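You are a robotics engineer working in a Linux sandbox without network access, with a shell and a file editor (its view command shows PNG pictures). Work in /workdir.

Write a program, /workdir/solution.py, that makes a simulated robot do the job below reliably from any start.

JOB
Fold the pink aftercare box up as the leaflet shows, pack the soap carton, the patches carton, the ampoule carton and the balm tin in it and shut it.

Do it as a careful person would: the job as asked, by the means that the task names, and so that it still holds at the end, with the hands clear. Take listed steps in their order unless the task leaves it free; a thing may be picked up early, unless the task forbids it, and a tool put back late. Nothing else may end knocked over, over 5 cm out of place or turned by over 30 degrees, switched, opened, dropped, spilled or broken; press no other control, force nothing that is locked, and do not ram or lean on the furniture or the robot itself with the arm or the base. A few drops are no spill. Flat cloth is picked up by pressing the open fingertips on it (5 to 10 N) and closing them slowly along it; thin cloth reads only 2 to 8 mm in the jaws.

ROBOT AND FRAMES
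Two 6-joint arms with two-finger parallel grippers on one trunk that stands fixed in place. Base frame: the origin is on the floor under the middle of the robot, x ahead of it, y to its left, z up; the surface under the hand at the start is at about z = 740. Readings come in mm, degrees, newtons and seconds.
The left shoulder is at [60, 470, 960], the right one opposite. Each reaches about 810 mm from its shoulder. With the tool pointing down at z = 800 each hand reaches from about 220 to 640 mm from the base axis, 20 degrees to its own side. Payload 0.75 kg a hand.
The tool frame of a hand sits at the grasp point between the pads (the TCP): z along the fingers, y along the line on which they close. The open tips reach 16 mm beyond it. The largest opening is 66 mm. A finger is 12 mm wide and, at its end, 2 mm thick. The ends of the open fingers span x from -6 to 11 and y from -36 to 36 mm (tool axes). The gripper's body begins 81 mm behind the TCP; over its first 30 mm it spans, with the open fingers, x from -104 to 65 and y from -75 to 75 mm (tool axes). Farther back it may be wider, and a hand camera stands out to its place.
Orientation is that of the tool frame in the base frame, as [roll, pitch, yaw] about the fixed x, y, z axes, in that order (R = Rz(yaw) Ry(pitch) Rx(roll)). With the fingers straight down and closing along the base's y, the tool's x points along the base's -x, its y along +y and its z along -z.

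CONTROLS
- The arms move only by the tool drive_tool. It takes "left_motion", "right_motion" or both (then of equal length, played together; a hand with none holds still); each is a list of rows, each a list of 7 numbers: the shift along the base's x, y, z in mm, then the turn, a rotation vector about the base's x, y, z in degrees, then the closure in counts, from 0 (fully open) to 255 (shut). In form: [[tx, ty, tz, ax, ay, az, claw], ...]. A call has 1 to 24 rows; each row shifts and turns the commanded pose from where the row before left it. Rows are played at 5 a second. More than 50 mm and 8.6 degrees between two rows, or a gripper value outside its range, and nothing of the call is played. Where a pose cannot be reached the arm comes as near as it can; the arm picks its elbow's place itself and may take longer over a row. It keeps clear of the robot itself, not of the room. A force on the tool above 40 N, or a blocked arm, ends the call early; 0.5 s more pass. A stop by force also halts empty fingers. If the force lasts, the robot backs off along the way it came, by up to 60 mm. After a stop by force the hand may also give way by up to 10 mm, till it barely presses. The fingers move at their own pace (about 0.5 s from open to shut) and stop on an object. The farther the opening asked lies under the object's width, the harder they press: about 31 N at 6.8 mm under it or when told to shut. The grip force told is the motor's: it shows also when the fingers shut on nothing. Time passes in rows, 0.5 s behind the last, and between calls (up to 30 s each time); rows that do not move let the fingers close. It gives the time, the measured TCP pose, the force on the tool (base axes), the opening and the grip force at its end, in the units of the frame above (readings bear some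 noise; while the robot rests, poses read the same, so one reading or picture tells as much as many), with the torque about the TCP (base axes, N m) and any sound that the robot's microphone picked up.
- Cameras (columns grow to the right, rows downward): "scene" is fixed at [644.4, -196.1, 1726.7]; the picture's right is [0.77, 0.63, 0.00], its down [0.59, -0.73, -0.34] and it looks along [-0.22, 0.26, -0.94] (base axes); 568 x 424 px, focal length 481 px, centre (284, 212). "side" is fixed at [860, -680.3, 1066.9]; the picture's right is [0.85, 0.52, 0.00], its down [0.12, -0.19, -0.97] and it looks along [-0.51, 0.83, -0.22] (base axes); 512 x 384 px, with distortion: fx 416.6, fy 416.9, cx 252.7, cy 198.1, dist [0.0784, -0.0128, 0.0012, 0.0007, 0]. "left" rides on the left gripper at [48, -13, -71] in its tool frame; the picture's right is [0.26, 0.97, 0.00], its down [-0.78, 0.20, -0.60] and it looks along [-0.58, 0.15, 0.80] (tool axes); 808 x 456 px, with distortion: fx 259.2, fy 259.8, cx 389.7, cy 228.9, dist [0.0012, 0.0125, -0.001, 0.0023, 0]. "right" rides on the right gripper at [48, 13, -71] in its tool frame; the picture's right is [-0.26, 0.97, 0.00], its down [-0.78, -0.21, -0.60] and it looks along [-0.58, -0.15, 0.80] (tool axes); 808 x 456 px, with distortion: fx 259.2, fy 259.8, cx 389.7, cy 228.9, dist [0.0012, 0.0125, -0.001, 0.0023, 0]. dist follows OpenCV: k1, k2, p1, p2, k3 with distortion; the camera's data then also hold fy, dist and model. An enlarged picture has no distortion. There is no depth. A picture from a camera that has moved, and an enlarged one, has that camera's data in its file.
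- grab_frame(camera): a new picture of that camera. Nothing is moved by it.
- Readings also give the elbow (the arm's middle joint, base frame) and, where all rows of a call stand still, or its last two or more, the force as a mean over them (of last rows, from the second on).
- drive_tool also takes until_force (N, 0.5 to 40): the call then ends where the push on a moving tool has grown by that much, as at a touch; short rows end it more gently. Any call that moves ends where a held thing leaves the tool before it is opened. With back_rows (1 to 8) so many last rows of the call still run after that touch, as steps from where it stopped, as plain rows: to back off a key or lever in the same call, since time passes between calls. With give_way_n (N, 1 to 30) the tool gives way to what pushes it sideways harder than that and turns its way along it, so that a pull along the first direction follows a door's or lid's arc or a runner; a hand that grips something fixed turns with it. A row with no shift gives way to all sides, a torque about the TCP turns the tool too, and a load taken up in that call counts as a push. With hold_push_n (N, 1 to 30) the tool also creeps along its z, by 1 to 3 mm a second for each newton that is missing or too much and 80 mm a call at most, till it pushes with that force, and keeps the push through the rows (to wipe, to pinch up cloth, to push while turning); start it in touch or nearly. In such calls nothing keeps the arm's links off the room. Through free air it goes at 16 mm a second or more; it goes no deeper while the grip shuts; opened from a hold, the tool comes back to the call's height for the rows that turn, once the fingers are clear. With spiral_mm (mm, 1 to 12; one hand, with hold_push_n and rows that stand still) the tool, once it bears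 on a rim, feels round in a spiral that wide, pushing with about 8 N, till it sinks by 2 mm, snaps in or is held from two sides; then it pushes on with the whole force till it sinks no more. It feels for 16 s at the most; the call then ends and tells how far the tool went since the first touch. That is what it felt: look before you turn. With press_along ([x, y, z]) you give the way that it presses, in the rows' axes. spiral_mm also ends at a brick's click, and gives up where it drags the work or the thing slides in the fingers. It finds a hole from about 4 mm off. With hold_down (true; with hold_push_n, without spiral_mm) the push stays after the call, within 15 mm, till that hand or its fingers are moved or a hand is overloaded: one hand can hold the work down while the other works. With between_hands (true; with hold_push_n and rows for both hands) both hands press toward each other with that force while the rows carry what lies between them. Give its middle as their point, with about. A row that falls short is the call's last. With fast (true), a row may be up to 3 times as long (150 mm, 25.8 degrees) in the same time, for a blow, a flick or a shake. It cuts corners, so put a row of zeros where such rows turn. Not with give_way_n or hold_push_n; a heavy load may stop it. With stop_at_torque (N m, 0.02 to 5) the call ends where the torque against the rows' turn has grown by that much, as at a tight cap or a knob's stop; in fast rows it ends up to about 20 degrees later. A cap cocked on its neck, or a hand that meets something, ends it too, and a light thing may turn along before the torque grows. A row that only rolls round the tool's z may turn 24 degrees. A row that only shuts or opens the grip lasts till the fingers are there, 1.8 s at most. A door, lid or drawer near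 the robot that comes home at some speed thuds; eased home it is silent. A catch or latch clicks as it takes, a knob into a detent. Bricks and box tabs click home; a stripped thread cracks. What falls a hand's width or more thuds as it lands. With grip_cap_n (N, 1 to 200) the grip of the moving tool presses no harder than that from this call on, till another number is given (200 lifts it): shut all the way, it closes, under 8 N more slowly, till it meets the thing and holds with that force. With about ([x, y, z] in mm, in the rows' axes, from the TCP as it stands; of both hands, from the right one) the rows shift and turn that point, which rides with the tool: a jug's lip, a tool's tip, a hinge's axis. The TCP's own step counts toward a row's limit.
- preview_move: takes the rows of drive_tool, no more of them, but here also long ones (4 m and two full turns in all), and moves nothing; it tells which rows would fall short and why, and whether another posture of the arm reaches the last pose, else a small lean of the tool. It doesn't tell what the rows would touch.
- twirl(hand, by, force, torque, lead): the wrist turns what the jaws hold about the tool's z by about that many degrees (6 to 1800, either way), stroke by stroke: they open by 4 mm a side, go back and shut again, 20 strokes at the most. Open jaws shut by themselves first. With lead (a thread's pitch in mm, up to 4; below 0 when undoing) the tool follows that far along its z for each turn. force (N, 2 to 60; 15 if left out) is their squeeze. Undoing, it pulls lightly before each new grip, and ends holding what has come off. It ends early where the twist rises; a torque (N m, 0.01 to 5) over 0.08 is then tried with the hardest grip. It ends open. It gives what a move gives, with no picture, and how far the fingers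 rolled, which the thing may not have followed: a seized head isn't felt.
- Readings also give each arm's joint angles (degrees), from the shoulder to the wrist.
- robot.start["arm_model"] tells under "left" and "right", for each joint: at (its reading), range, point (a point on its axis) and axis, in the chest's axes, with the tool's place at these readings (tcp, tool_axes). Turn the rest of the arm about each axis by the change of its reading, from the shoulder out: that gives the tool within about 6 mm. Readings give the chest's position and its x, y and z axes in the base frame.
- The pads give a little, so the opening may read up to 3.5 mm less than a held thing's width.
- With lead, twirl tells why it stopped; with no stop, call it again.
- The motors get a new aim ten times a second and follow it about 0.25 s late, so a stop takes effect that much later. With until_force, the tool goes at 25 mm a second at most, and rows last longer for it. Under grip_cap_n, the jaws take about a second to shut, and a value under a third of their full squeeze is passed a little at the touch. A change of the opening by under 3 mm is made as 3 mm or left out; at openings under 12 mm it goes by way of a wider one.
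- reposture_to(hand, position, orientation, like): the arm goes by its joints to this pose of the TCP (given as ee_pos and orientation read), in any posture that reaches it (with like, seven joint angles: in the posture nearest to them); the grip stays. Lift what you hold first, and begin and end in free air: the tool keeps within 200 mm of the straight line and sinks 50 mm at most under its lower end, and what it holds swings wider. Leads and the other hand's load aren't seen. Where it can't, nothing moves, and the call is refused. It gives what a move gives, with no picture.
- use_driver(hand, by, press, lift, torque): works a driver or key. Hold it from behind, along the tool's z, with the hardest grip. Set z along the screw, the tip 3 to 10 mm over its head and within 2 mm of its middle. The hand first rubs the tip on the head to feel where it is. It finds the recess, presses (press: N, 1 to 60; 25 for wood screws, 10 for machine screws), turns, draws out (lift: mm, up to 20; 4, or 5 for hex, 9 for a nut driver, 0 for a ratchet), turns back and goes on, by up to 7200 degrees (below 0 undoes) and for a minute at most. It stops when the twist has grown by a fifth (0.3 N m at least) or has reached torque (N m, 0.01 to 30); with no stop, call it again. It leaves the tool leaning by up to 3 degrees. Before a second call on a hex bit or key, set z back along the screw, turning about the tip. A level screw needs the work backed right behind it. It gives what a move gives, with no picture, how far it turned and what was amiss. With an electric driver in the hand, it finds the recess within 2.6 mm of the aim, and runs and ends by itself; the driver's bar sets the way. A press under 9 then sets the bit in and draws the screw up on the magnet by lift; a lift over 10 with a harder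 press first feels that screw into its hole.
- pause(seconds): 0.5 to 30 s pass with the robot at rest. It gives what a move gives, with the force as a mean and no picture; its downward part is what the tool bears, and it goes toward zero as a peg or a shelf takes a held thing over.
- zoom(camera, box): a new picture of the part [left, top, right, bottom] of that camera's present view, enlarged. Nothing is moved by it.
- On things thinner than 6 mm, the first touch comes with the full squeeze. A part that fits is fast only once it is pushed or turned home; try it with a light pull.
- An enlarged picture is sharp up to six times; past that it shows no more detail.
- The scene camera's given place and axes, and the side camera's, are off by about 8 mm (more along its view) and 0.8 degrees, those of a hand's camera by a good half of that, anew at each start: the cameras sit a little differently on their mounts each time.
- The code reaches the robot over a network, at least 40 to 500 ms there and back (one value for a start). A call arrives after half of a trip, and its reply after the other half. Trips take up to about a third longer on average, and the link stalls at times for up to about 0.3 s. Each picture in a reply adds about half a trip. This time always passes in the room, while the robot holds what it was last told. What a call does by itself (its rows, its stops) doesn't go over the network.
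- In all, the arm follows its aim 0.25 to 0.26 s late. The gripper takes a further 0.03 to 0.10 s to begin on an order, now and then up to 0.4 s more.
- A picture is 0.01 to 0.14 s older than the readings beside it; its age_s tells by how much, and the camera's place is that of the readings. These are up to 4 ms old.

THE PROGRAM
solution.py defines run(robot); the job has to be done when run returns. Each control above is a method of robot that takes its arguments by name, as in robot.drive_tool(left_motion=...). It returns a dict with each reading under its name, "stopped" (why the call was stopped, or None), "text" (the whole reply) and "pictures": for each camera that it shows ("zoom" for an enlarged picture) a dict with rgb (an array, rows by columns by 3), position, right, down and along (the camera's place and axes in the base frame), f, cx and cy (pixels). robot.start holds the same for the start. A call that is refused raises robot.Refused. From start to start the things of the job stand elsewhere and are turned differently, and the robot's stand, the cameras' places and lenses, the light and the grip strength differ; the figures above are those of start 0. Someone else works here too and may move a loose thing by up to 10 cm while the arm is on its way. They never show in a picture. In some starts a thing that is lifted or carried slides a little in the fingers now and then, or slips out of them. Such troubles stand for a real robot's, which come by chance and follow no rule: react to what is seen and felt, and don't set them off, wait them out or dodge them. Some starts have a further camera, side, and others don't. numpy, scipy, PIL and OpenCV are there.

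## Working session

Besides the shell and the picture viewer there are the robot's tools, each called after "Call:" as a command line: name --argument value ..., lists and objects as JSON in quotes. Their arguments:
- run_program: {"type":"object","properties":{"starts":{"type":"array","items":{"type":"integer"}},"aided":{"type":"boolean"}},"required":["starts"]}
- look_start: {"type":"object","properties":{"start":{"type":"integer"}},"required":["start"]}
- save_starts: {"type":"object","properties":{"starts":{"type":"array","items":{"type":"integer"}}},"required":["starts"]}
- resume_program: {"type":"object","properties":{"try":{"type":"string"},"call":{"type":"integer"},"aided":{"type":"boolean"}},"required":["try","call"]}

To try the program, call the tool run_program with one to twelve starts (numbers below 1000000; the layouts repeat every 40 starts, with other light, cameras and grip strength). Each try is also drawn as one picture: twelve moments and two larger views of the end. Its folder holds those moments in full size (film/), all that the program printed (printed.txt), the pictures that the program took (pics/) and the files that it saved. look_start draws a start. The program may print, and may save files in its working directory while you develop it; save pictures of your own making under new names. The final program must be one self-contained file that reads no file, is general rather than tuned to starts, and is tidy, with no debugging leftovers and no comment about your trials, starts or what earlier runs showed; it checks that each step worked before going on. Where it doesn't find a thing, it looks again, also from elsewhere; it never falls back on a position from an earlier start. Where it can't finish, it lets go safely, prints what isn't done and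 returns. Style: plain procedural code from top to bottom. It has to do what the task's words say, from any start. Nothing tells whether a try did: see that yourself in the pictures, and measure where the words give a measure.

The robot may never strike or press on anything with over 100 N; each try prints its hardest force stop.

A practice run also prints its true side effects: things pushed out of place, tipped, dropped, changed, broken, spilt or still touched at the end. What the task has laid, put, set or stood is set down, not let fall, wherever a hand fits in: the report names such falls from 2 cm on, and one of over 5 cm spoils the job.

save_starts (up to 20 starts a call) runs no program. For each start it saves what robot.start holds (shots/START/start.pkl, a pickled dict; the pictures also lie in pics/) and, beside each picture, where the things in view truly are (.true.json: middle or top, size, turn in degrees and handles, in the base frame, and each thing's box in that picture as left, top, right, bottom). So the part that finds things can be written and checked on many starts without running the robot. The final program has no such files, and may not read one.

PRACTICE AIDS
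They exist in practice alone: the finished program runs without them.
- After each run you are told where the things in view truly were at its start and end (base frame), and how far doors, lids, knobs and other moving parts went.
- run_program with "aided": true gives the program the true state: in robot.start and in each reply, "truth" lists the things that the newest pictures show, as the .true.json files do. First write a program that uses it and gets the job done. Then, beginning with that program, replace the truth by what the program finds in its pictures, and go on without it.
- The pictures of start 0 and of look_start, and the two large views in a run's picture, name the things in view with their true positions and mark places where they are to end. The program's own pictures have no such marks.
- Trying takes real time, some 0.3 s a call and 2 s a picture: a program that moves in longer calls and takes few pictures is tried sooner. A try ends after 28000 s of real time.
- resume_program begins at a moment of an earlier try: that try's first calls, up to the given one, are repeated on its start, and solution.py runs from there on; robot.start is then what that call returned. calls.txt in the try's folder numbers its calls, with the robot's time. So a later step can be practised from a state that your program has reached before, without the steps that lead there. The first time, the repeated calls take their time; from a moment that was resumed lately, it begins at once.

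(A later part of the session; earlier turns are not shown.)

```bash
cd /workdir && wc -l prog/* && cat prog/a_geometry.py prog/b_vision.py
```

```text
  270 prog/a_geometry.py
  206 prog/b_vision.py
  268 prog/c_motion.py
  203 prog/d_looking.py
  228 prog/e_flat.py
  247 prog/f_front.py
  138 prog/g_back.py
  148 prog/h_items.py
  180 prog/i_pack.py
   74 prog/j_shut.py
   62 prog/z_run.py
 2024 total
"""Folds the pink mailer box, packs the four items into it and shuts it.

Lengths are in mm, forces in N, and angles in degrees unless they are joint angles (radians).
The box frame has its origin under the middle of the box's floor, x to the right, y toward the
lid and z up. The hand cameras are fitted to a model of the hinged card; that gives the box frame
as the looking arm sees it, and the angle of every crease.
"""
import re
from collections import namedtuple
from functools import partial
from itertools import islice

import cv2
import numpy as np
from scipy.ndimage import map_coordinates
from scipy.spatial.transform import Rotation

HANDS = ('left', 'right')
TABLE = 740.0
UP = np.array([0.0, 0.0, 1.0])

state = {}   # the robot, its newest readings and what is known of the box and the items
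arms = {}    # for each hand: kinematics, calibration and where it was last sent


class Trouble(Exception):
    """A step did not work out."""


class Slip(Trouble):
    """A held item has slipped out of the fingers."""


# ---------------------------------------------------------------- geometry

def unit(v):
    v = np.asarray(v, float)
    return v / np.linalg.norm(v)


def sind(a):
    return np.sin(np.radians(a))


def cosd(a):
    return np.cos(np.radians(a))


def rotation(vector):
    """The matrix of a rotation vector (radians)."""
    angle = np.sqrt(vector @ vector)
    if angle < 1e-12:
        return np.eye(3)
    x, y, z = vector / angle
    K = np.array([[0, -z, y], [z, 0, -x], [-y, x, 0]])
    return np.eye(3) + np.sin(angle) * K + (1 - np.cos(angle)) * K @ K


def rotation_vector(R):
    return Rotation.from_matrix(R).as_rotvec()


def turned(axis, degrees):
    return rotation(np.radians(degrees) * np.asarray(axis, float))


def orthonormal(columns):
    U, _, Vt = np.linalg.svd(np.array(columns, float).T)
    return U @ Vt


def tool_axes(z, x):
    """The tool's orientation with its fingers along z and its x axis as near to x as can be."""
    z = unit(z)
    x = unit(np.asarray(x, float) - z * np.dot(x, z))
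    return np.array([x, np.cross(z, x), z]).T


def lean(toward_x, toward_y):
    """The direction of fingers that point down, and by these angles toward x and y."""
    return unit([np.tan(np.radians(toward_x)), np.tan(np.radians(toward_y)), -1])


def flat_frame(x, y, yaw):
    return turned(UP, yaw), np.array([x, y, TABLE])


def yaw_of(R):
    return np.degrees(np.arctan2(R[1, 0], R[0, 0]))


# ---------------------------------------------------------------- arm kinematics

JOINTS = [0, 1, 3, 4, 5, 6]   # the readings hold one more joint, which never moves


def arm_model(start, hand):
    model = start['arm_model'][hand]
    chest = np.array([0, 0, 960.0])
    return dict(at=np.radians(model['at'])[JOINTS], range=np.radians(model['range'])[JOINTS],
                point=np.array(model['point'])[JOINTS] + chest,
                axis=np.array([unit(model['axis'][j]) for j in JOINTS]),
                tcp=np.array(model['tcp']) + chest, R=orthonormal(model['tool_axes']))


def chain(model, q):
    """The tool's place and orientation, the Jacobian and a point on each joint's axis."""
    R, t = np.eye(3), np.zeros(3)
    axes, points = np.empty((6, 3)), np.empty((6, 3))
    for j, (axis, point) in enumerate(zip(model['axis'], model['point'])):
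        axes[j], points[j] = R @ axis, R @ point + t
        turn = rotation(axis * (q[j] - model['at'][j]))
        t = t + R @ (point - turn @ point)
        R = R @ turn
    p = R @ model['tcp'] + t
    return p, R @ model['R'], np.vstack([np.cross(axes, p - points).T, axes.T]), points


def solve_joints(model, p, R, q):
    """The joint angles near q that give this pose, and by how much they miss it."""
    q = np.array(q, float)
    weight = np.array([1, 1, 1, 200, 200, 200.0])
    for _ in range(60):
        p_now, R_now, J, _ = chain(model, q)
        error = np.r_[p - p_now, rotation_vector(R @ R_now.T)] * weight
        if np.abs(error).max() < 0.01:
            break
        J = J * weight[:, None]
        step = np.linalg.solve(J.T @ J + 4 * np.eye(6), J.T @ error)
        q = np.clip(q + step * min(1, 0.4 / np.abs(step).max()), *model['range'].T)
    return q, np.linalg.norm(error)


def gravity_torque(model, q):
    """What the arm's own weight puts on each joint, in N m."""
    p, R, J, at = chain(model, q)
    masses = [(0.8, (at[1] + at[2]) / 2, 2), (0.45, (at[2] + at[3]) / 2, 3),
              (0.45, 0.7 * at[4] + 0.3 * at[3], 4), (0.15, at[5], 5),
              (0.75, p - 115 * R[:, 2] - 10 * R[:, 0], 6)]
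    torque = np.zeros(6)
    for mass, centre, n in masses:
        arm = centre - at[:n]
        torque[:n] += 9.81e-3 * mass * (J[4, :n] * arm[:, 0] - J[3, :n] * arm[:, 1])
    return torque


# ---------------------------------------------------------------- the card

CARD = 2.5


def both_halves(half):
    return half + [(-x, y) for x, y in half[::-1]]


def mirrored(outline):
    return [(-x, y) for x, y in outline[::-1]]


def ear_outline(sx, sy):
    points = [(88.9, 63.3), (134.2, 63.3), (134.2, 102.5), (124.3, 122.1), (88.9, 122.1)]
    return [(sx * x, sy * y) for x, y in points][::sx * sy]


SIDE = [(86.5, -63.3), (136.2, -63.3), (136.2, 63.3), (86.5, 63.3)]
WING = [(82.2, 124.3), (90, 126), (98.7, 131.8), (107, 141), (116.3, 155.6), (123.8, 171.1),
        (123.8, 217.2), (82.2, 234.2)]

# name: (parent, a point on the crease, the direction away from the crease, outline when flat)
PANELS = {
    'floor': (None, None, None, both_halves([(86.5, -66.5), (86.5, 66.5)])),
    'left side': ('floor', (-86.5, 0), (-1, 0), mirrored(SIDE)),
    'right side': ('floor', (86.5, 0), (1, 0), SIDE),
    'left front ear': ('left side', (0, -63.3), (0, -1), ear_outline(-1, -1)),
    'right front ear': ('right side', (0, -63.3), (0, -1), ear_outline(1, -1)),
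    'left back ear': ('left side', (0, 63.3), (0, 1), ear_outline(-1, 1)),
    'right back ear': ('right side', (0, 63.3), (0, 1), ear_outline(1, 1)),
    'front wall': ('floor', (0, -66.5), (0, -1), both_halves([(87.3, -117.7), (87.3, -66.5)])),
    'wall top': ('front wall', (0, -117.7), (0, -1), both_halves([(83, -124.5), (83, -117.7)])),
    'inner wall': ('wall top', (0, -124.5), (0, -1), both_halves(
        [(29.5, -173), (32.3, -176), (62.3, -176), (65, -173), (80, -173), (83, -124.5)])),
    'back wall': ('floor', (0, 66.5), (0, 1), both_halves([(85.8, 66.5), (85.8, 117.5)])),
    'lid': ('back wall', (0, 117.5), (0, 1), both_halves([(82.2, 117.5), (82.2, 240.7)])),
    'left wing': ('lid', (-82.2, 0), (-1, 0), mirrored(WING)),
    'right wing': ('lid', (82.2, 0), (1, 0), WING),
    'flap': ('lid', (0, 240.7), (0, 1), both_halves([(76.3, 240.7), (64.7, 283.7)])),
}
NAMES = list(PANELS)
CREASE_AXIS = {name: np.cross([*panel[2], 0], UP) for name, panel in PANELS.items() if panel[0]}


def ancestry(name):
    return [name] + ancestry(PANELS[name][0]) if name else []


# MOVES_WITH[i, j]: panel i moves when crease j is folded
MOVES_WITH = np.array([[other in ancestry(name) for other in NAMES] for name in NAMES])


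def panel_frames(angles):
    """For each panel, the rotation and shift that take its flat points into the box frame."""
    R, t = np.empty((len(NAMES), 3, 3)), np.empty((len(NAMES), 3))
    R[0], t[0] = np.eye(3), UP * CARD / 2
    for i, name in enumerate(NAMES[1:], 1):
        parent, point = NAMES.index(PANELS[name][0]), np.array([*PANELS[name][1], 0])
        fold = turned(CREASE_AXIS[name], angles[name])
        R[i], t[i] = R[parent] @ fold, t[parent] + R[parent] @ (point - fold @ point)
    return R, t


def blank_map():
    """A map of the flat blank at 4 pixels a mm that holds each panel's number, else -1."""
    numbers = np.full((2000, 1200), -1, np.int16)
    for i, panel in enumerate(PANELS.values()):
        corners = np.round((np.array(panel[3]) + (150, 200)) * 4).astype(np.int32)
        cv2.fillPoly(numbers, [corners], i)
    return numbers


BLANK_MAP = blank_map()


def panel_at(xy):
    column = np.clip((xy[..., 0] + 150) * 4 + 0.5, 0, 1199).astype(int)
    row = np.clip((xy[..., 1] + 200) * 4 + 0.5, 0, 1999).astype(int)
    return BLANK_MAP[row, column]


def outline_samples():
    """Points along all outlines: their panel, flat place, outward normal, and whether it is a cut."""
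    panel, place, normal = [], [], []
    for i, (_, _, _, outline) in enumerate(PANELS.values()):
        for a, b in zip(np.array(outline, float), np.roll(outline, -1, axis=0)):
            length = np.linalg.norm(b - a)
            if length < 7.5:
                continue
            along = (b - a) / length
            for s in np.linspace(2.5, length - 2.5, int(length / 4) + 1):
                panel.append(i)
                place.append([*(a + s * along), 0])
                normal.append([along[1], -along[0], 0])
    place, normal = np.array(place), np.array(normal)
    return np.array(panel), place, normal, panel_at(place + normal) < 0


def face_samples():
    """Points all over the faces: their panel and flat place."""
    place = np.array([(x, y, 0) for x in np.arange(-132, 133, 12.0) for y in np.arange(-170, 283, 12.0)])
    panel = panel_at(place)
    return panel[panel >= 0], place[panel >= 0]


EDGE_PANEL, EDGE_PLACE, EDGE_NORMAL, EDGE_CUT = outline_samples()
FACE_PANEL, FACE_PLACE = face_samples()


def placed(frames, panel, points):
    return np.einsum('nij,nj->ni', frames[0][panel], points) + frames[1][panel]


def first_hit(frames, eye, rays, panels=range(len(NAMES))):
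    """The number of the panel that each ray from the eye meets first, else -1."""
    hit, depth = np.full(len(rays), -1), np.full(len(rays), np.inf)
    for i in panels:
        origin, way = (eye - frames[1][i]) @ frames[0][i], rays @ frames[0][i]
        s = (np.sign(origin[2]) * CARD / 2 - origin[2]) / (way[:, 2] + 1e-9)
        nearer = (s > 0) & (s < depth) & (panel_at(origin[:2] + s[:, None] * way[:, :2]) == i)
        hit[nearer], depth[nearer] = i, s[nearer]
    return hit


# ---------------------------------------------------------------- pictures

def to_pixels(view, points):
    """Where points given in the camera's axes show, and whether they lie within the picture."""
    depth = np.maximum(points[..., 2], 1.0)
    x, y = np.clip(points[..., 0] / depth, -3, 3), np.clip(points[..., 1] / depth, -3, 3)
    k1, k2, p1, p2, k3 = view['dist']
    r2 = x * x + y * y
    radial = 1 + r2 * (k1 + r2 * (k2 + r2 * k3))
    u = view['f'] * (x * radial + 2 * p1 * x * y + p2 * (r2 + 2 * x * x)) + view['cx']
    v = view['fy'] * (y * radial + 2 * p2 * x * y + p1 * (r2 + 2 * y * y)) + view['cy']
    height, width = view['rgb'].shape[:2]
    inside = (points[..., 2] > 15) & (r2 < 3.6) & (u > 3) & (u < width - 4) & (v > 3) & (v < height - 4)
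    return np.stack([u, v], -1), inside


def to_rays(view, pixels):
    matrix = np.array([[view['f'], 0, view['cx']], [0, view['fy'], view['cy']], [0, 0, 1]])
    xy = cv2.undistortPoints(np.asarray(pixels, float).reshape(-1, 1, 2), matrix, view['dist'])[:, 0]
    return np.c_[xy, np.ones(len(xy))]


def sample(image, pixels):
    return map_coordinates(image, [pixels[..., 1], pixels[..., 0]], order=1, mode='nearest')


def make_view(picture, R, t):
    """A picture with its camera's axes and place, and the maps that the fits work on."""
    view = dict(rgb=picture['rgb'], R=R, t=t, f=picture['f'], fy=picture.get('fy', picture['f']),
                cx=picture['cx'], cy=picture['cy'], dist=np.array(picture.get('dist', [0.0] * 5), float))
    smooth = cv2.GaussianBlur(picture['rgb'].astype(np.float32), (0, 0), 0.8)
    red, green, blue = np.moveaxis(smooth, 2, 0)
    view['light'] = light = smooth.max(2)
    # red clips first in a bright picture; on card and wood alike it lies a third above green
    red = np.maximum(red, green * (1 + np.clip(np.minimum(red - 246, (256 - green) / 3) / 20, 0, 0.33)) * (red > 246))
    # about 0.7 for the card, lit or shaded, and about 0 for wood and greys
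    colour = red - smooth.min(2)
    view['pink'] = np.clip((red + blue - 2 * green) / (colour + 15), 0, 0.8) * (blue < red)
    view['card'] = np.clip((view['pink'] - 0.35) / 0.15, -1, 1)
    view['open'] = np.ones_like(light)
    # the robot's own dark parts hide what is behind them
    dark = (light < 0.48 * np.percentile(light, 85)) & (cv2.blur(colour, (5, 5)) < 0.3 * light + 4)
    hide(view, cv2.morphologyEx(dark.astype(np.uint8), cv2.MORPH_OPEN, np.ones((9, 9), np.uint8)))
    # what is burnt out to white may be anything
    hide(view, cv2.morphologyEx((smooth.min(2) > 243).astype(np.uint8), cv2.MORPH_OPEN, np.ones((5, 5), np.uint8)))
    return view


def hide(view, mask):
    """Takes these pixels, and a margin round them, out of the fits."""
    view['open'] *= 1 - cv2.dilate(mask, np.ones((7, 7), np.uint8))
    view['card'] *= view['open']


def find_steps(image, valid, pixels, normals, reach):
    """Along each normal, the offset and the size of the best drop in the image within the reach."""
    s = np.arange(-reach - 1.5, reach + 1.6, 0.5)
    line = pixels[:, None] + normals[:, None] * s[:, None]
    value, usable = sample(image, line), sample(valid, line) > 0.99
    drop = np.maximum(value[:, :-6] - value[:, 6:], 0) * (usable[:, :-6] & usable[:, 6:])
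    s = s[3:-3]
    best = np.argmax(drop * (1 - 0.5 * (s / reach) ** 2), 1)
    weight = drop ** 2 * np.exp(-0.5 * ((s - s[best][:, None]) / 1.5) ** 2) + 1e-12
    return (weight * s).sum(1) / weight.sum(1), drop[np.arange(len(best)), best]


def edge_normals(view, points, along, outward):
    """Pixels of edge points (camera axes), whether they show, and the edges' normals in the picture."""
    pixels, inside = to_pixels(view, points)
    tangent = to_pixels(view, points + 0.5 * along)[0] - pixels
    normals = tangent[:, ::-1] * (1, -1) / (np.linalg.norm(tangent, axis=1)[:, None] + 1e-9)
    side = ((to_pixels(view, points + 0.5 * outward)[0] - pixels) * normals).sum(1)
    return pixels, inside, normals * np.sign(side)[:, None]


def normal_gradient(view, points, normals):
    """How far an edge shifts in the picture, across itself, per mm that its point moves."""
    pixels = to_pixels(view, points)[0]
    return np.stack([((to_pixels(view, points + 0.1 * step)[0] - pixels) * normals).sum(1) * 10
                     for step in np.eye(3)], 1)


def robust_step(J, offset, weight, reach, stiffness, moved):
    """The step that best explains the edges' offsets, heeding outliers little, with a pull back to the start.

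    Returns it with its information matrix and what is left of each offset.
    """
    step = np.zeros(len(moved))
    for k in range(5):
        heed = weight / (1 + ((offset - J @ step) / max(0.8, reach / (1 + k))) ** 2)
        information = J.T @ (J * heed[:, None]) + np.diag(stiffness)
        step = np.linalg.solve(information, J.T @ (heed * offset) - stiffness * moved)
    return step, information, offset - J @ step


# ---------------------------------------------------------------- seeing the box

def camera_in(box, view):
    return box[0].T @ view['R'], (view['t'] - box[1]) @ box[0]


def box_edges(view, box, frames):
    """The edge points at which pink should give way to something else in this view."""
    R, eye = camera_in(box, view)
    face = frames[0][EDGE_PANEL, :, 2]
    outward = np.einsum('nij,nj->ni', frames[0][EDGE_PANEL], EDGE_NORMAL)
    points = placed(frames, EDGE_PANEL, EDGE_PLACE)
    sight = eye - points
    sight /= np.linalg.norm(sight, axis=1)[:, None]
    facing = (sight * face).sum(1)
    points = points + face * np.sign(facing)[:, None] * CARD / 2
    pixels, inside, normals = edge_normals(view, (points - eye) @ R, np.cross(face, outward) @ R, outward @ R)
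    keep = inside & (np.abs(facing) > 0.12) & (sample(view['open'], pixels) > 0.99)
    if not keep.any():
        return points[keep], pixels[keep], normals[keep], EDGE_PANEL[keep]
    points, pixels, normals, panel = points[keep], pixels[keep], normals[keep], EDGE_PANEL[keep]
    cut_shows = (EDGE_CUT & ((sight * outward).sum(1) > 0.4))[keep]
    within = first_hit(frames, eye, to_rays(view, pixels - 2 * normals) @ R.T)
    beyond = first_hit(frames, eye, to_rays(view, pixels + 5 * normals) @ R.T)
    keep = (within == panel) & ((beyond < 0) | cut_shows)
    return points[keep], pixels[keep], normals[keep], panel[keep]


def search_box(view, box, angles, shift, turn, unsure=()):
    """The box frame, within this shift and turn on the table, that best matches the pink.

    Panels that move with the unsure creases are left out.
    """
    frames = panel_frames(angles)
    sure = ~MOVES_WITH[:, [NAMES.index(name) for name in unsure]].any(1)
    faces = placed(frames, FACE_PANEL, FACE_PLACE)[sure[FACE_PANEL]]
    rim = placed(frames, EDGE_PANEL, EDGE_PLACE + 6 * EDGE_NORMAL)[sure[EDGE_PANEL]][::2]
    centre = faces.mean(0) * (1, 1, 0)
    for step, thin in ((12, 3), (5, 1), (2, 1)):
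        R, eye = camera_in(box, view)
        clear = rim[first_hit(frames, eye, rim - eye) < 0]
        points = np.vstack([faces, clear])[::thin]
        sign = np.r_[np.ones(len(faces)), -np.ones(len(clear))][::thin]
        card = cv2.GaussianBlur(view['card'], (0, 0), step / 3)
        offsets = np.arange(-(shift // step), shift // step + 1) * step
        shifts = np.array([(x, y, 0) for x in offsets for y in offsets], float)
        best = (-np.inf, None, None)
        for yaw in np.arange(-(turn // (step / 2.5)), turn // (step / 2.5) + 1) * step / 2.5:
            moved = (points - centre) @ turned(UP, yaw).T + centre
            pixels, inside = to_pixels(view, ((moved - eye) @ R)[None] + (shifts @ R)[:, None])
            pixels = (pixels * inside[..., None] + 0.5).astype(int)
            match = card[pixels[..., 1], pixels[..., 0]] * inside * sign
            score = np.where(match < 0, 3 * match, match).sum(1)
            score -= 0.3 * np.minimum(np.linalg.norm(shifts, axis=1) + 2.5 * abs(yaw), 30) / thin
            if score.max() > best[0]:
                best = (score.max(), yaw, shifts[score.argmax()])
        spin = turned(UP, best[1])
        box = (box[0] @ spin, box[1] + box[0] @ (best[2] + centre - spin @ centre))
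        shift, turn = step + 3, step / 2.5 + 1.3
    return box


def pink_covered(view, box, frames):
    """How many points of a coarse grid in the picture the card would cover that are pink, less those that are not."""
    if 'grid' not in view:
        height, width = view['card'].shape
        v, u = np.mgrid[4:height:7, 4:width:7].reshape(2, -1)
        known = view['open'][v, u] > 0
        view['grid'] = to_rays(view, np.c_[u, v][known]), view['card'][v, u][known]
    rays, card = view['grid']
    R, eye = camera_in(box, view)
    return card[first_hit(frames, eye, rays @ R.T) >= 0].sum()


def fit_box(view, box, angles, doubt, sway):
    """Fits the box frame and the creases to the card's edges.

    doubt gives the spread of each crease that may be fitted, sway that of the frame's height and tilt.
    Returns the frame, the angles, their spreads and the number and share of the edge points found.
    """
    names = list(doubt)
    index = [NAMES.index(name) for name in names]
    angles, (R, t) = dict(angles), box
    stiffness = 1 / np.array([8, 8, sway[0], sway[1], sway[1], 3] + [doubt[name] for name in names]) ** 2
    moved = np.zeros(len(stiffness))
    for reach in (20, 14, 9, 6, 4, 3, 3) if sway[0] > 5 else (10, 7, 4, 3, 3):
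        frames = panel_frames(angles)
        points, pixels, normals, panel = box_edges(view, (R, t), frames)
        if len(points) < 10:
            return dict(box=(R, t), angles=angles, spread=dict(doubt), found=0, share=0.0, sure=np.inf, score=-np.inf)
        offset, drop = find_steps(view['pink'], view['open'], pixels, normals, reach)
        R_camera, eye = camera_in((R, t), view)
        gradient = normal_gradient(view, (points - eye) @ R_camera, normals) @ R_camera.T
        columns = [gradient, np.radians(np.cross(points, gradient))]
        for name, j in zip(names, index):
            lever = points - frames[0][j] @ [*PANELS[name][1], 0] - frames[1][j]
            swing = np.cross(frames[0][j] @ CREASE_AXIS[name], lever)
            columns.append((np.radians((swing * gradient).sum(1)) * MOVES_WITH[panel, j])[:, None])
        step, information, miss = robust_step(np.hstack(columns), offset, 0.25 * (drop > 0.15), reach, stiffness, moved)
        moved += step
        R, t = R @ rotation(np.radians(step[3:6])), t + R @ step[:3]
        for name, change in zip(names, step[6:]):
            angles[name] += change
    covariance = np.linalg.inv(information)
    spread = np.sqrt(np.diag(covariance))
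    found = (drop > 0.15) & (np.abs(miss) < 2)
    score = (np.where(found, 1 - 0.25 * miss ** 2, -1).sum() + pink_covered(view, (R, t), panel_frames(angles))
             - 0.5 * stiffness @ moved ** 2)
    return dict(box=(R, t), angles=angles, spread=dict(zip(names, spread[6:])), found=int(found.sum()),
                share=found.mean(), sure=max(spread[0], spread[1]), covariance=covariance[:6, :6], score=score)
```

```bash
cd /workdir && cat prog/c_motion.py prog/d_looking.py
```

```text
# ---------------------------------------------------------------- moving

# p and R: the tool in the base frame; width: the gap between the tips; load: the force and torque
# that it is to exert; squeeze: how far under that width the jaws are told to shut
Pose = namedtuple('Pose', 'p R width load squeeze')

BASE = (np.eye(3), np.zeros(3))
OPEN = 66.0
SHUT = 66.0   # as a squeeze: all the way
TIP = np.array([4.0, 0.0, 16.0])   # the middle of the shut tips, in the tool's axes
SHOULDER = {'left': np.array([60, 470, 960.0]), 'right': np.array([60, -470, 960.0])}

# The joints are soft, so each command leads its aim by what the joint will fall short.
SAG = np.radians([0, 0.15, 0.1, 0.6, 0.55, 0])            # per N m of the arm's own weight
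YIELD = np.radians([0.72, 0.22, 0.27, 1.5, 0.62, 5])      # per N m of load
FRICTION = np.radians([0.24, 0.8, 0.6, 0.2, 0.2, 0.42])   # against the way it moves

# The looks refine one estimate: each joint's lasting offset from its reading (degrees), a nudge
# on top of it that holds only near the present posture, and the box's x, y and yaw.
OFFSETS = {'left': slice(0, 6), 'right': slice(6, 12)}
NUDGES = {'left': slice(12, 18), 'right': slice(18, 24)}
PLACE = slice(24, 27)
OFFSET_SPREAD = (1, 0.5, 0.5, 2, 1.5, 2)
NUDGE_SPREAD = (0.15, 0.2, 0.3, 0.25, 0.3, 0.3)


def note(reply):
    """Keeps the newest readings, counts the clicks that were heard, and notices when a held item is gone."""
    state['readings'] = reply
    state['clicks'] += sum(line.count('click') for line in reply['text'].splitlines() if line.startswith('heard'))
    if reply['stopped']:
        # after a stop both hands are held about where they are, and later rows count from there
        for hand, arm in arms.items():
            q = read_joints(hand)
            arm.update(sent=chain(arm['model'], q - SAG * gravity_torque(arm['model'], q))[:2], adrift=True)
    name = arms['right']['holds']
    if name and reading('right', 'gripper_width') < 8:
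        arms['right']['holds'] = None
        for hand in HANDS:
            take_stock(hand)
        state['items'][name] = state['items'][name][0], np.array([*read_pose('right')[0][:2], TABLE])
        raise Slip(f'the {name} has slipped out of the fingers')


def reading(hand, name):
    return state['readings'][f'{hand}_{name}']


def read_pose(hand):
    R = Rotation.from_euler('xyz', reading(hand, 'orientation'), degrees=True).as_matrix()
    return np.array(reading(hand, 'ee_pos')), R


def read_joints(hand):
    q = np.radians(reading(hand, 'joint angles'))[JOINTS]
    return solve_joints(arms[hand]['model'], *read_pose(hand), q)[0]


def joint_error(hand):
    """By how much the joints truly stand off their readings."""
    return np.radians(state['estimate'][OFFSETS[hand]] + state['estimate'][NUDGES[hand]])


def true_joints(hand):
    return read_joints(hand) + joint_error(hand)


def forget(part, spread):
    """Makes this part of the estimate as uncertain as the spread says."""
    covariance = state['covariance']
    covariance[part], covariance[:, part] = 0, 0
    covariance[part, part] = np.diag(np.square(spread))


def tip_offset(width, finger):
    """A fingertip in the tool's axes: finger is 1 or -1, along the tool's y, or 0 for the middle."""
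    return TIP + (0, finger * width / 2, 0)


def pose(tip, z, x, width=0.0, finger=0, push=(0, 0, 0), squeeze=0.0, frame=None):
    """The pose that puts a fingertip at this place, fingers along z, and pushes there with that force.

    Places and directions are in the box frame, unless another is given.
    """
    R_frame, t_frame = frame or state['box']
    R, force = R_frame @ tool_axes(z, x), R_frame @ push
    offset = R @ tip_offset(width, finger)
    return Pose(t_frame + R_frame @ tip - offset, R, width, np.r_[force, np.cross(offset, force)] / 1000, squeeze)


def reaching_pose(hand, tip, width=0.0, push=(0, 0, 0), least=0):
    """The pose that puts the tips at this point of the base frame, leaning as far as the reach demands."""
    outward = (tip - SHOULDER[hand]) * (1, 1, 0)
    tilt = max(least, np.degrees(np.arcsin(np.clip((np.linalg.norm(outward) - 560) / 221, 0, 0.7))))
    z = sind(tilt) * unit(outward) - cosd(tilt) * UP
    return pose(tip + UP * 5 * sind(tilt), z, -outward, width, push=push, frame=BASE)


def tip_now(hand, finger=0):
    """Where a fingertip is, in the box frame."""
    p, R = chain(arms[hand]['model'], true_joints(hand))[:2]
    tip = p + R @ tip_offset(reading(hand, 'gripper_width'), finger)
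    return (tip - state['box'][1]) @ state['box'][0]


def commands_for(hand, path, speed, rows=None):
    """The poses and claw counts to command, five a second, so that the hand follows this path."""
    arm, commands = arms[hand], []
    for end in path:
        start = arm['aim']
        turn = rotation_vector(end.R @ start.R.T)
        seconds = max(np.linalg.norm(end.p - start.p) / speed, np.degrees(np.linalg.norm(turn)) / 35,
                      abs(end.width - start.width) / min(120, 0.7 * speed),
                      100 * np.linalg.norm(end.load[:3] - start.load[:3]))
        count = rows or max(1, int(np.ceil(5 * seconds - 0.001)))
        for share in np.arange(1, count + 1) / count:
            q, miss = solve_joints(arm['model'], start.p + share * (end.p - start.p),
                                   rotation(share * turn) @ start.R, arm['q'])
            if miss > 1:
                raise Trouble(f'the {hand} hand cannot reach a pose')
            load = start.load + share * (end.load - start.load)
            loaded = q - joint_error(hand) + YIELD * (chain(arm['model'], q)[2].T @ load)
            arm['way'] = np.clip(arm['way'] + np.degrees(loaded - arm['loaded']) / 0.15, -1, 1)
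            arm['q'], arm['loaded'] = q, loaded
            arm['command'] = loaded - SAG * gravity_torque(arm['model'], q) + FRICTION * arm['way']
            asked = 0 if arm['holds'] else start.width + share * (end.width - start.width) - end.squeeze
            commands.append((*chain(arm['model'], arm['command'])[:2], round(255 * np.clip(1 - asked / OPEN, 0, 1))))
        arm['aim'] = end
    return commands


def take_stock(hand):
    """Lets the next move begin where the hand has got to."""
    arm = arms[hand]
    arm['q'] = arm['loaded'] = true_joints(hand)
    arm['aim'] = Pose(*chain(arm['model'], arm['q'])[:2], reading(hand, 'gripper_width'), np.zeros(6), 0)


def play(commands, **options):
    """Sends the commanded poses to the robot as rows of steps."""
    first, count = 0, max(len(poses) for poses in commands.values())
    while first < count:
        motions = {}
        for hand, poses in commands.items():
            p, R = arms[hand]['sent']
            rows = motions[f'{hand}_motion'] = []
            for i in range(first, min(count, first + 24)):
                p_next, R_next, claw = poses[min(i, len(poses) - 1)]
                step = np.r_[p_next - p, np.degrees(rotation_vector(R_next @ R.T))]
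                step /= max(1, np.linalg.norm(step[:3]) / 49, np.linalg.norm(step[3:]) / 8.5)
                rows.append([*step.tolist(), int(claw)])
                p, R = p + step[:3], rotation(np.radians(step[3:])) @ R
            arms[hand].update(sent=(p, R), last=(p_next, R_next, claw))
        note(state['robot'].drive_tool(**motions, **options))
        stopped = state['readings']['stopped']
        if not stopped:
            first += 24
            continue
        if 'left the tool' not in stopped:
            raise Trouble(stopped)
        first += max(0, int(re.search(r'row (\d+)', stopped).group(1)) - 1)
        for hand in set(HANDS) - set(commands):
            play({hand: [arms[hand]['last']]})
        if arms['right']['holds']:
            wait(1)


def go(speed=120, cap=None, **paths):
    """Moves one hand or both through poses, at that many mm a second, with the grip capped."""
    options = {'grip_cap_n': cap} if cap else {}
    play({hand: commands_for(hand, path if isinstance(path, list) else [path], speed)
          for hand, path in paths.items()}, **options)


def off_aim(hand):
    return chain(arms[hand]['model'], true_joints(hand))[0] - arms[hand]['aim'].p


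def bear_down(hand, path, speed, most=14):
    """Follows the path pose by pose, pushes the harder the more the hand has stayed behind, and waits for it."""
    extra = np.zeros(3)
    for target in path:
        for _ in range(12):
            go(speed, **{hand: [target._replace(load=target.load + np.r_[extra / 1000, 0, 0, 0])] * 3})
            off = off_aim(hand)
            extra = np.clip(extra - off * (0.15, 0.15, 0.4), (-4, -4, -most), (4, 4, 0))
            if off[2] < 3.5:
                break
        else:
            raise Trouble(f'the {hand} hand meets resistance')


def wait(seconds):
    note(state['robot'].pause(seconds=seconds))


def set_command(hand, p, R):
    """Gives the arm an absolute pose, from which later rows count. For free air only."""
    angles = Rotation.from_matrix(R).as_euler('xyz', degrees=True)
    note(state['robot'].reposture_to(hand=hand, position=p.tolist(), orientation=angles.tolist(),
                                     like=reading(hand, 'joint angles')))
    arms[hand].update(sent=(p, R), adrift=False)


def resync(hand):
    """After a stop the robot counts its rows from a pose that is known only roughly."""
    if arms[hand]['adrift']:
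        set_command(hand, *arms[hand]['sent'])


def posture(hand, target):
    """The joint angles for this pose with the forearm and the wrist rolled least, and their miss."""
    side = 1 if hand == 'left' else -1
    tries = [solve_joints(arms[hand]['model'], target.p, target.R, [0.7 * side, 0.5, 1.6, forearm, 1.0, wrist])
             for forearm in (0, -1.2, 1.2) for wrist in (-2, 0, 2)]
    return min(tries, key=lambda found: 100 * found[1] + np.abs(found[0]) @ (0, 0, 0, 1, 0, 0.3) + 5 * (found[0][4] < 0))


def within_reach(hand, target):
    """Whether the arm gets there easily, with the hand clear of the robot's stand."""
    q, miss = posture(hand, target)
    return miss < 1 and q[1] < 1.13 and q[2] > 0.45 and 0.25 < q[4] < 2.1 and target.p[0] > 205


def travel(hand, target):
    """Goes through free air in an arch, and by the joints, which keeps clear of the wrist's singularity."""
    resync(hand)
    arm = arms[hand]
    start, (end, miss) = arm['q'], posture(hand, target)
    if miss > 1:
        raise Trouble(f'the {hand} hand cannot reach a pose')
    shares = np.linspace(0, 1, int(np.abs(end - start).max() / 0.1) + 3)[1:]
    arch = np.array([0, -min(0.09, 0.3 * np.abs(end - start)[:3].max()), 0, 0, 0, 0])
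    state['estimate'][NUDGES[hand]] = 0
    forget(NUDGES[hand], NUDGE_SPREAD)
    path = [chain(arm['model'], start + share * (end - start) + np.sin(np.pi * share) * arch) for share in shares]
    go(200, **{hand: [Pose(p, R, target.width, np.zeros(6), target.squeeze) for p, R, _, _ in path]})


def rise(hand, height):
    """Lifts the tips straight up to this height over the table, if they are lower."""
    aim = arms[hand]['aim']
    lowest = min((aim.p + aim.R @ tip_offset(aim.width, finger))[2] for finger in (1, -1))
    if lowest < TABLE + height:
        go(**{hand: aim._replace(p=aim.p + UP * (TABLE + height - lowest), load=np.zeros(6))})
    resync(hand)


def park(hand):
    side = 1 if hand == 'left' else -1
    travel(hand, Pose(np.array([330, 280 * side, 1000.0]), tool_axes(-UP, (-1, 0, 0)), OPEN, np.zeros(6), 0))


def start_up(robot):
    state.update(robot=robot, readings=robot.start, clicks=0, estimate=np.zeros(27), covariance=np.zeros((27, 27)),
                 angles=dict.fromkeys(NAMES[1:], 0.0), guesses=(), items={}, vacated=[])
    arms.update({hand: dict(model=arm_model(robot.start, hand), way=np.zeros(6), holds=None) for hand in HANDS})
    for hand, arm in arms.items():
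        side = 1 if hand == 'left' else -1
        forget(OFFSETS[hand], OFFSET_SPREAD)
        p, R = np.array([330, 280 * side, 1000.0]), tool_axes(-UP, (-1, 0, 0))
        set_command(hand, p, R)
        arm['q'] = arm['loaded'] = read_joints(hand)
        arm.update(aim=Pose(p, R, OPEN, np.zeros(6), 0), last=(p, R, 0))
        arm['mount'] = (orthonormal([(0.256 * side, 0.9667, 0), (-0.7757, 0.2053 * side, -0.5968),
                                     (-0.5769, 0.1527 * side, 0.8024)]), np.array([48, -12.4 * side, -71.0]))


# ---------------------------------------------------------------- looking with the hands

# The finger on the tool's +y side, with y counted from half the opening: three straight stretches
# of its outline as the hand's camera sees it (both ends, and the way out), and its bulk.
FINGER_OUTLINE = [((9.2, 2.5, 14), (13.2, 11.1, -6), (1, 0.3, 0.3)),
                  ((6.9, -0.5, 16), (1.1, -0.5, 16), (0, -1, 0.3)),
                  ((-1.9, -0.2, 13), (-16.7, 3.8, -29), (-0.5, -1, 0))]
FINGER_BULK = np.array([(8.8, -0.5, 16), (-0.8, -0.5, 16), (8.8, 1.6, 16), (18, 22, -30), (-17, 4, -30),
                        (-23, 5.5, -47), (-23, 26, -47), (24, 26, -47)])


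def hand_view(hand):
    """A new picture from this hand's camera, with the fingers and what they hold taken out of it."""
    picture = state['robot'].grab_frame(camera=hand)['pictures'][hand]
    p, R = chain(arms[hand]['model'], true_joints(hand))[:2]
    R_mount, t_mount = arms[hand]['mount']
    view = make_view(picture, R @ R_mount, p + R @ t_mount)
    half = reading(hand, 'gripper_width') / 2
    bulks = [(FINGER_BULK + (0, half, 0)) * (1, finger, 1) for finger in (1, -1)]
    if arms[hand]['holds']:
        bulks.append(np.array([TIP + (x, y, z) for x in (-40, 40) for y in (-half - 3, half + 3) for z in (-15, 10)]))
    mask = np.zeros(view['open'].shape, np.uint8)
    for points in bulks:
        pixels = to_pixels(view, (points - t_mount) @ R_mount)[0]
        cv2.fillConvexPoly(mask, cv2.convexHull(np.round(pixels).astype(np.int32)), 1)
    hide(view, mask)
    view['clear'] = 1.0 - cv2.dilate(mask, np.ones((5, 5), np.uint8))
    return view


def fit_mount(hand, view):
    """Finds how the camera sits on the hand from the outline of the open fingers."""
    points, along, outward = [], [], []
    for finger in (1, -1):
        for a, b, out in FINGER_OUTLINE:
            line = (np.linspace(a, b, 11) + (0, OPEN / 2, 0)) * (1, finger, 1)
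            points += list(line)
            along += [unit(line[1] - line[0])] * len(line)
            outward += [np.multiply(out, (1, finger, 1))] * len(line)
    points, along, outward = np.array(points), np.array(along), np.array(outward)
    R0, t0 = arms[hand]['mount']
    normals = edge_normals(view, (points - t0) @ R0, along @ R0, outward @ R0)[2]
    shifts = np.mgrid[-16:17:2, -16:17:2, -16:17:2].reshape(3, -1).T
    pixels = to_pixels(view, (points - t0 - shifts[:, None]) @ R0)[0]
    light = np.log(view['light'] + 20)
    contrast = np.clip(sample(light, pixels + 4 * normals) - sample(light, pixels - 4 * normals), -1, 0.8)
    change = np.r_[shifts[contrast.sum(1).argmax()], np.zeros(3)]
    stiffness = 1 / np.array([5, 5, 5, 0.3, 0.3, 0.3]) ** 2
    for reach in (7, 4, 3, 3):
        R, t = rotation(np.radians(change[3:])) @ R0, t0 + change[:3]
        pixels, _, normals = edge_normals(view, (points - t) @ R, along @ R, outward @ R)
        offset, rise = find_steps(-view['light'], np.ones_like(light), pixels, normals, reach)
        gradient = normal_gradient(view, (points - t) @ R, normals) @ R.T
        J = -np.c_[gradient, np.radians(np.cross(points - t, gradient))]
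        step, _, miss = robust_step(J, offset, 1.0 * (rise > 25), reach, stiffness, change)
        change += step
    if np.mean((rise > 25) & (np.abs(miss) < 1)) < 0.8:
        return False
    arms[hand]['mount'] = rotation(np.radians(change[3:])) @ R0, t0 + change[:3]
    return True


def facing_pose(hand, target, distance, forward, sideways, roll):
    """The pose whose camera has this point in the clear, at that distance.

    The fingers lean away from the shoulder and to the left by these angles, and are rolled about their line.
    """
    outward = unit((target - SHOULDER[hand]) * (1, 1, 0))
    z = np.array([outward, np.cross(UP, outward), UP]).T @ lean(forward, sideways)
    R = tool_axes(z, turned(UP, roll) @ -outward)
    eye = target - distance * R @ unit((-0.28, 0, 1))
    return Pose(eye - R @ (48, 0, -71), R, OPEN, np.zeros(6), 0)


def weigh_in(hand, fit, still):
    """Refines the estimate by one sighting of the box, which must lie flat on the table.

    still says that the box has not been touched since the last look. Returns whether the sighting made sense.
    """
    R, t = fit['box']
    if not still:
        forget(PLACE, (30, 30, 15))
    box = state['box'] if still else flat_frame(t[0], t[1], yaw_of(R))
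    p, _, J, _ = chain(arms[hand]['model'], true_joints(hand))
    H = np.zeros((6, 27))
    H[:, OFFSETS[hand]] = H[:, NUDGES[hand]] = np.vstack([np.radians(J[:3] + np.cross(J[3:].T, t - p).T), J[3:]])
    H[[0, 1, 5], PLACE] = -np.eye(3)
    miss = np.r_[t - box[1], np.degrees(rotation_vector(R @ box[0].T))]
    axes = np.kron(np.eye(2), R)
    noise = 0.25 * axes @ fit['covariance'] @ axes.T + np.diag([0.1] * 3 + [0.005] * 3)
    trust = np.linalg.inv(H @ state['covariance'] @ H.T + noise)
    if miss @ trust @ miss > 60:
        return still and weigh_in(hand, fit, False)
    gain = state['covariance'] @ H.T @ trust
    state['estimate'][PLACE] = *box[1][:2], yaw_of(box[0])
    state['estimate'] -= gain @ miss
    state['covariance'] -= gain @ H @ state['covariance']
    state['box'] = flat_frame(*state['estimate'][PLACE])
    return True


def creases_for(name, angle, share=0.1):
    """The creases' angles when a panel has been folded till it stays at this angle.

    The inner wall hangs on two creases, which share the angle. A side that is folded far bends its ears back.
    """
    if name == 'inner wall':
        return {'wall top': share * angle, name: (1 - share) * angle}
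    if name.endswith('side'):
        return {name: angle} | {name.replace('side', f'{end} ear'): min(0, 1.3 * (77 - angle)) for end in ('front', 'back')}
    return {name: angle}


def fold_of(name):
    return state['angles'][name] + state['angles']['wall top'] * (name == 'inner wall')


def around(name, span):
    """Guesses at how far a panel is folded, this much to either side of what was last known."""
    angle = fold_of(name)
    return [creases_for(name, guess, share) for guess in np.arange(max(min(0, angle), angle - span), angle + span + 1, 10)
            for share in ((0.1, 0.8) if name == 'inner wall' else (1,))]


def see_box(view, guesses, shift, turn, sway):
    """Searches the view for the box, and fits it from each guess at its doubtful creases."""
    angles = state['angles']
    doubtful = [name for name in angles if any(name in guess for guess in guesses)]
    box = search_box(view, state['box'], angles, shift, turn, doubtful) if shift else state['box']
    spreads = {name: 2.0 if abs(angles[name]) > 3 else 0.7 for name in angles} | dict.fromkeys(doubtful, 6.0)
    fits = [fit_box(view, box, angles | guess, spreads, sway) for guess in [{}, *guesses]]
    return max(fits, key=lambda fit: fit['score'])


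def look(hand, guesses=(), still=False):
    """Finds the box and the doubtful creases with this hand's camera. Returns whether it did."""
    state['guesses'] = guesses or state['guesses']
    wait(0.5)
    view = hand_view(hand)
    sway = (3.0, 1.0) if state['calibrated'] else (12.0, 4.0)
    for shift, turn in ((12, 5), (0, 0), (125, 45)):
        fit = see_box(view, guesses, shift, turn, sway)
        if fit['found'] >= 30 and fit['share'] > 0.7 and fit['sure'] < 5 and weigh_in(hand, fit, still):
            state['angles'] = fit['angles']
            return True
    return False


# distance, forward lean, sideways lean and roll for looks from afar
FAR_VIEWS = {'left': [(340, 0, 0, -20), (260, 0, 30, -70), (340, 20, -30, -70), (280, 0, 15, 20), (300, 20, -30, -35)],
             'right': [(260, 20, 0, 35), (340, 35, 30, 35), (300, 30, -15, 0), (260, 35, 15, -20)]}


def far_views(hand):
    """Takes the hand to each of its views from afar that it can reach."""
    for view in FAR_VIEWS[hand]:
        target = state['box'][1] + state['box'][0] @ ((0, 30, 0) if hand == 'left' else (20, -20, 0))
        target = facing_pose(hand, target, *view)
        if within_reach(hand, target):
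            travel(hand, target)
            yield


def find_box(hand, guesses=()):
    """Looks for the box from afar, from one place after another."""
    rise(hand, 150)
    if not any(look(hand, guesses) for _ in far_views(hand)):
        raise Trouble('the box is not to be seen')


def box_shift(frame):
    """How far the box lies from this frame, in mm; a degree of turn counts as 2 mm."""
    return max(np.linalg.norm(state['box'][1] - frame[1]), 2 * abs(yaw_of(frame[0].T @ state['box'][0])))


def approach(hand, hover, guesses=(), still=False):
    """Takes the hand to hover(), a pose over the box, and looks, till the box lies where it was thought."""
    for _ in range(4):
        before = state['box']
        travel(hand, hover())
        if not look(hand, guesses, still):
            find_box(hand, guesses)
        elif box_shift(before) < 20:
            return
    raise Trouble('the box is not to be seen from near')


def calibrate():
    """Finds the blank, how each camera sits on its hand, and the offsets of the joints."""
    state.update(box=flat_frame(340, 125, -45), calibrated=False)
    for hand in HANDS:
        mounted, seen = False, 0
        for _ in far_views(hand):
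            wait(0.5)
            mounted = mounted or fit_mount(hand, hand_view(hand))
            seen += mounted and look(hand, still=seen > 0 or hand == 'right')
        park(hand)
        if seen < 2:
            raise Trouble(f'the {hand} camera does not find the blank')
        forget(OFFSETS[hand], np.zeros(6))
    state['calibrated'] = True
```

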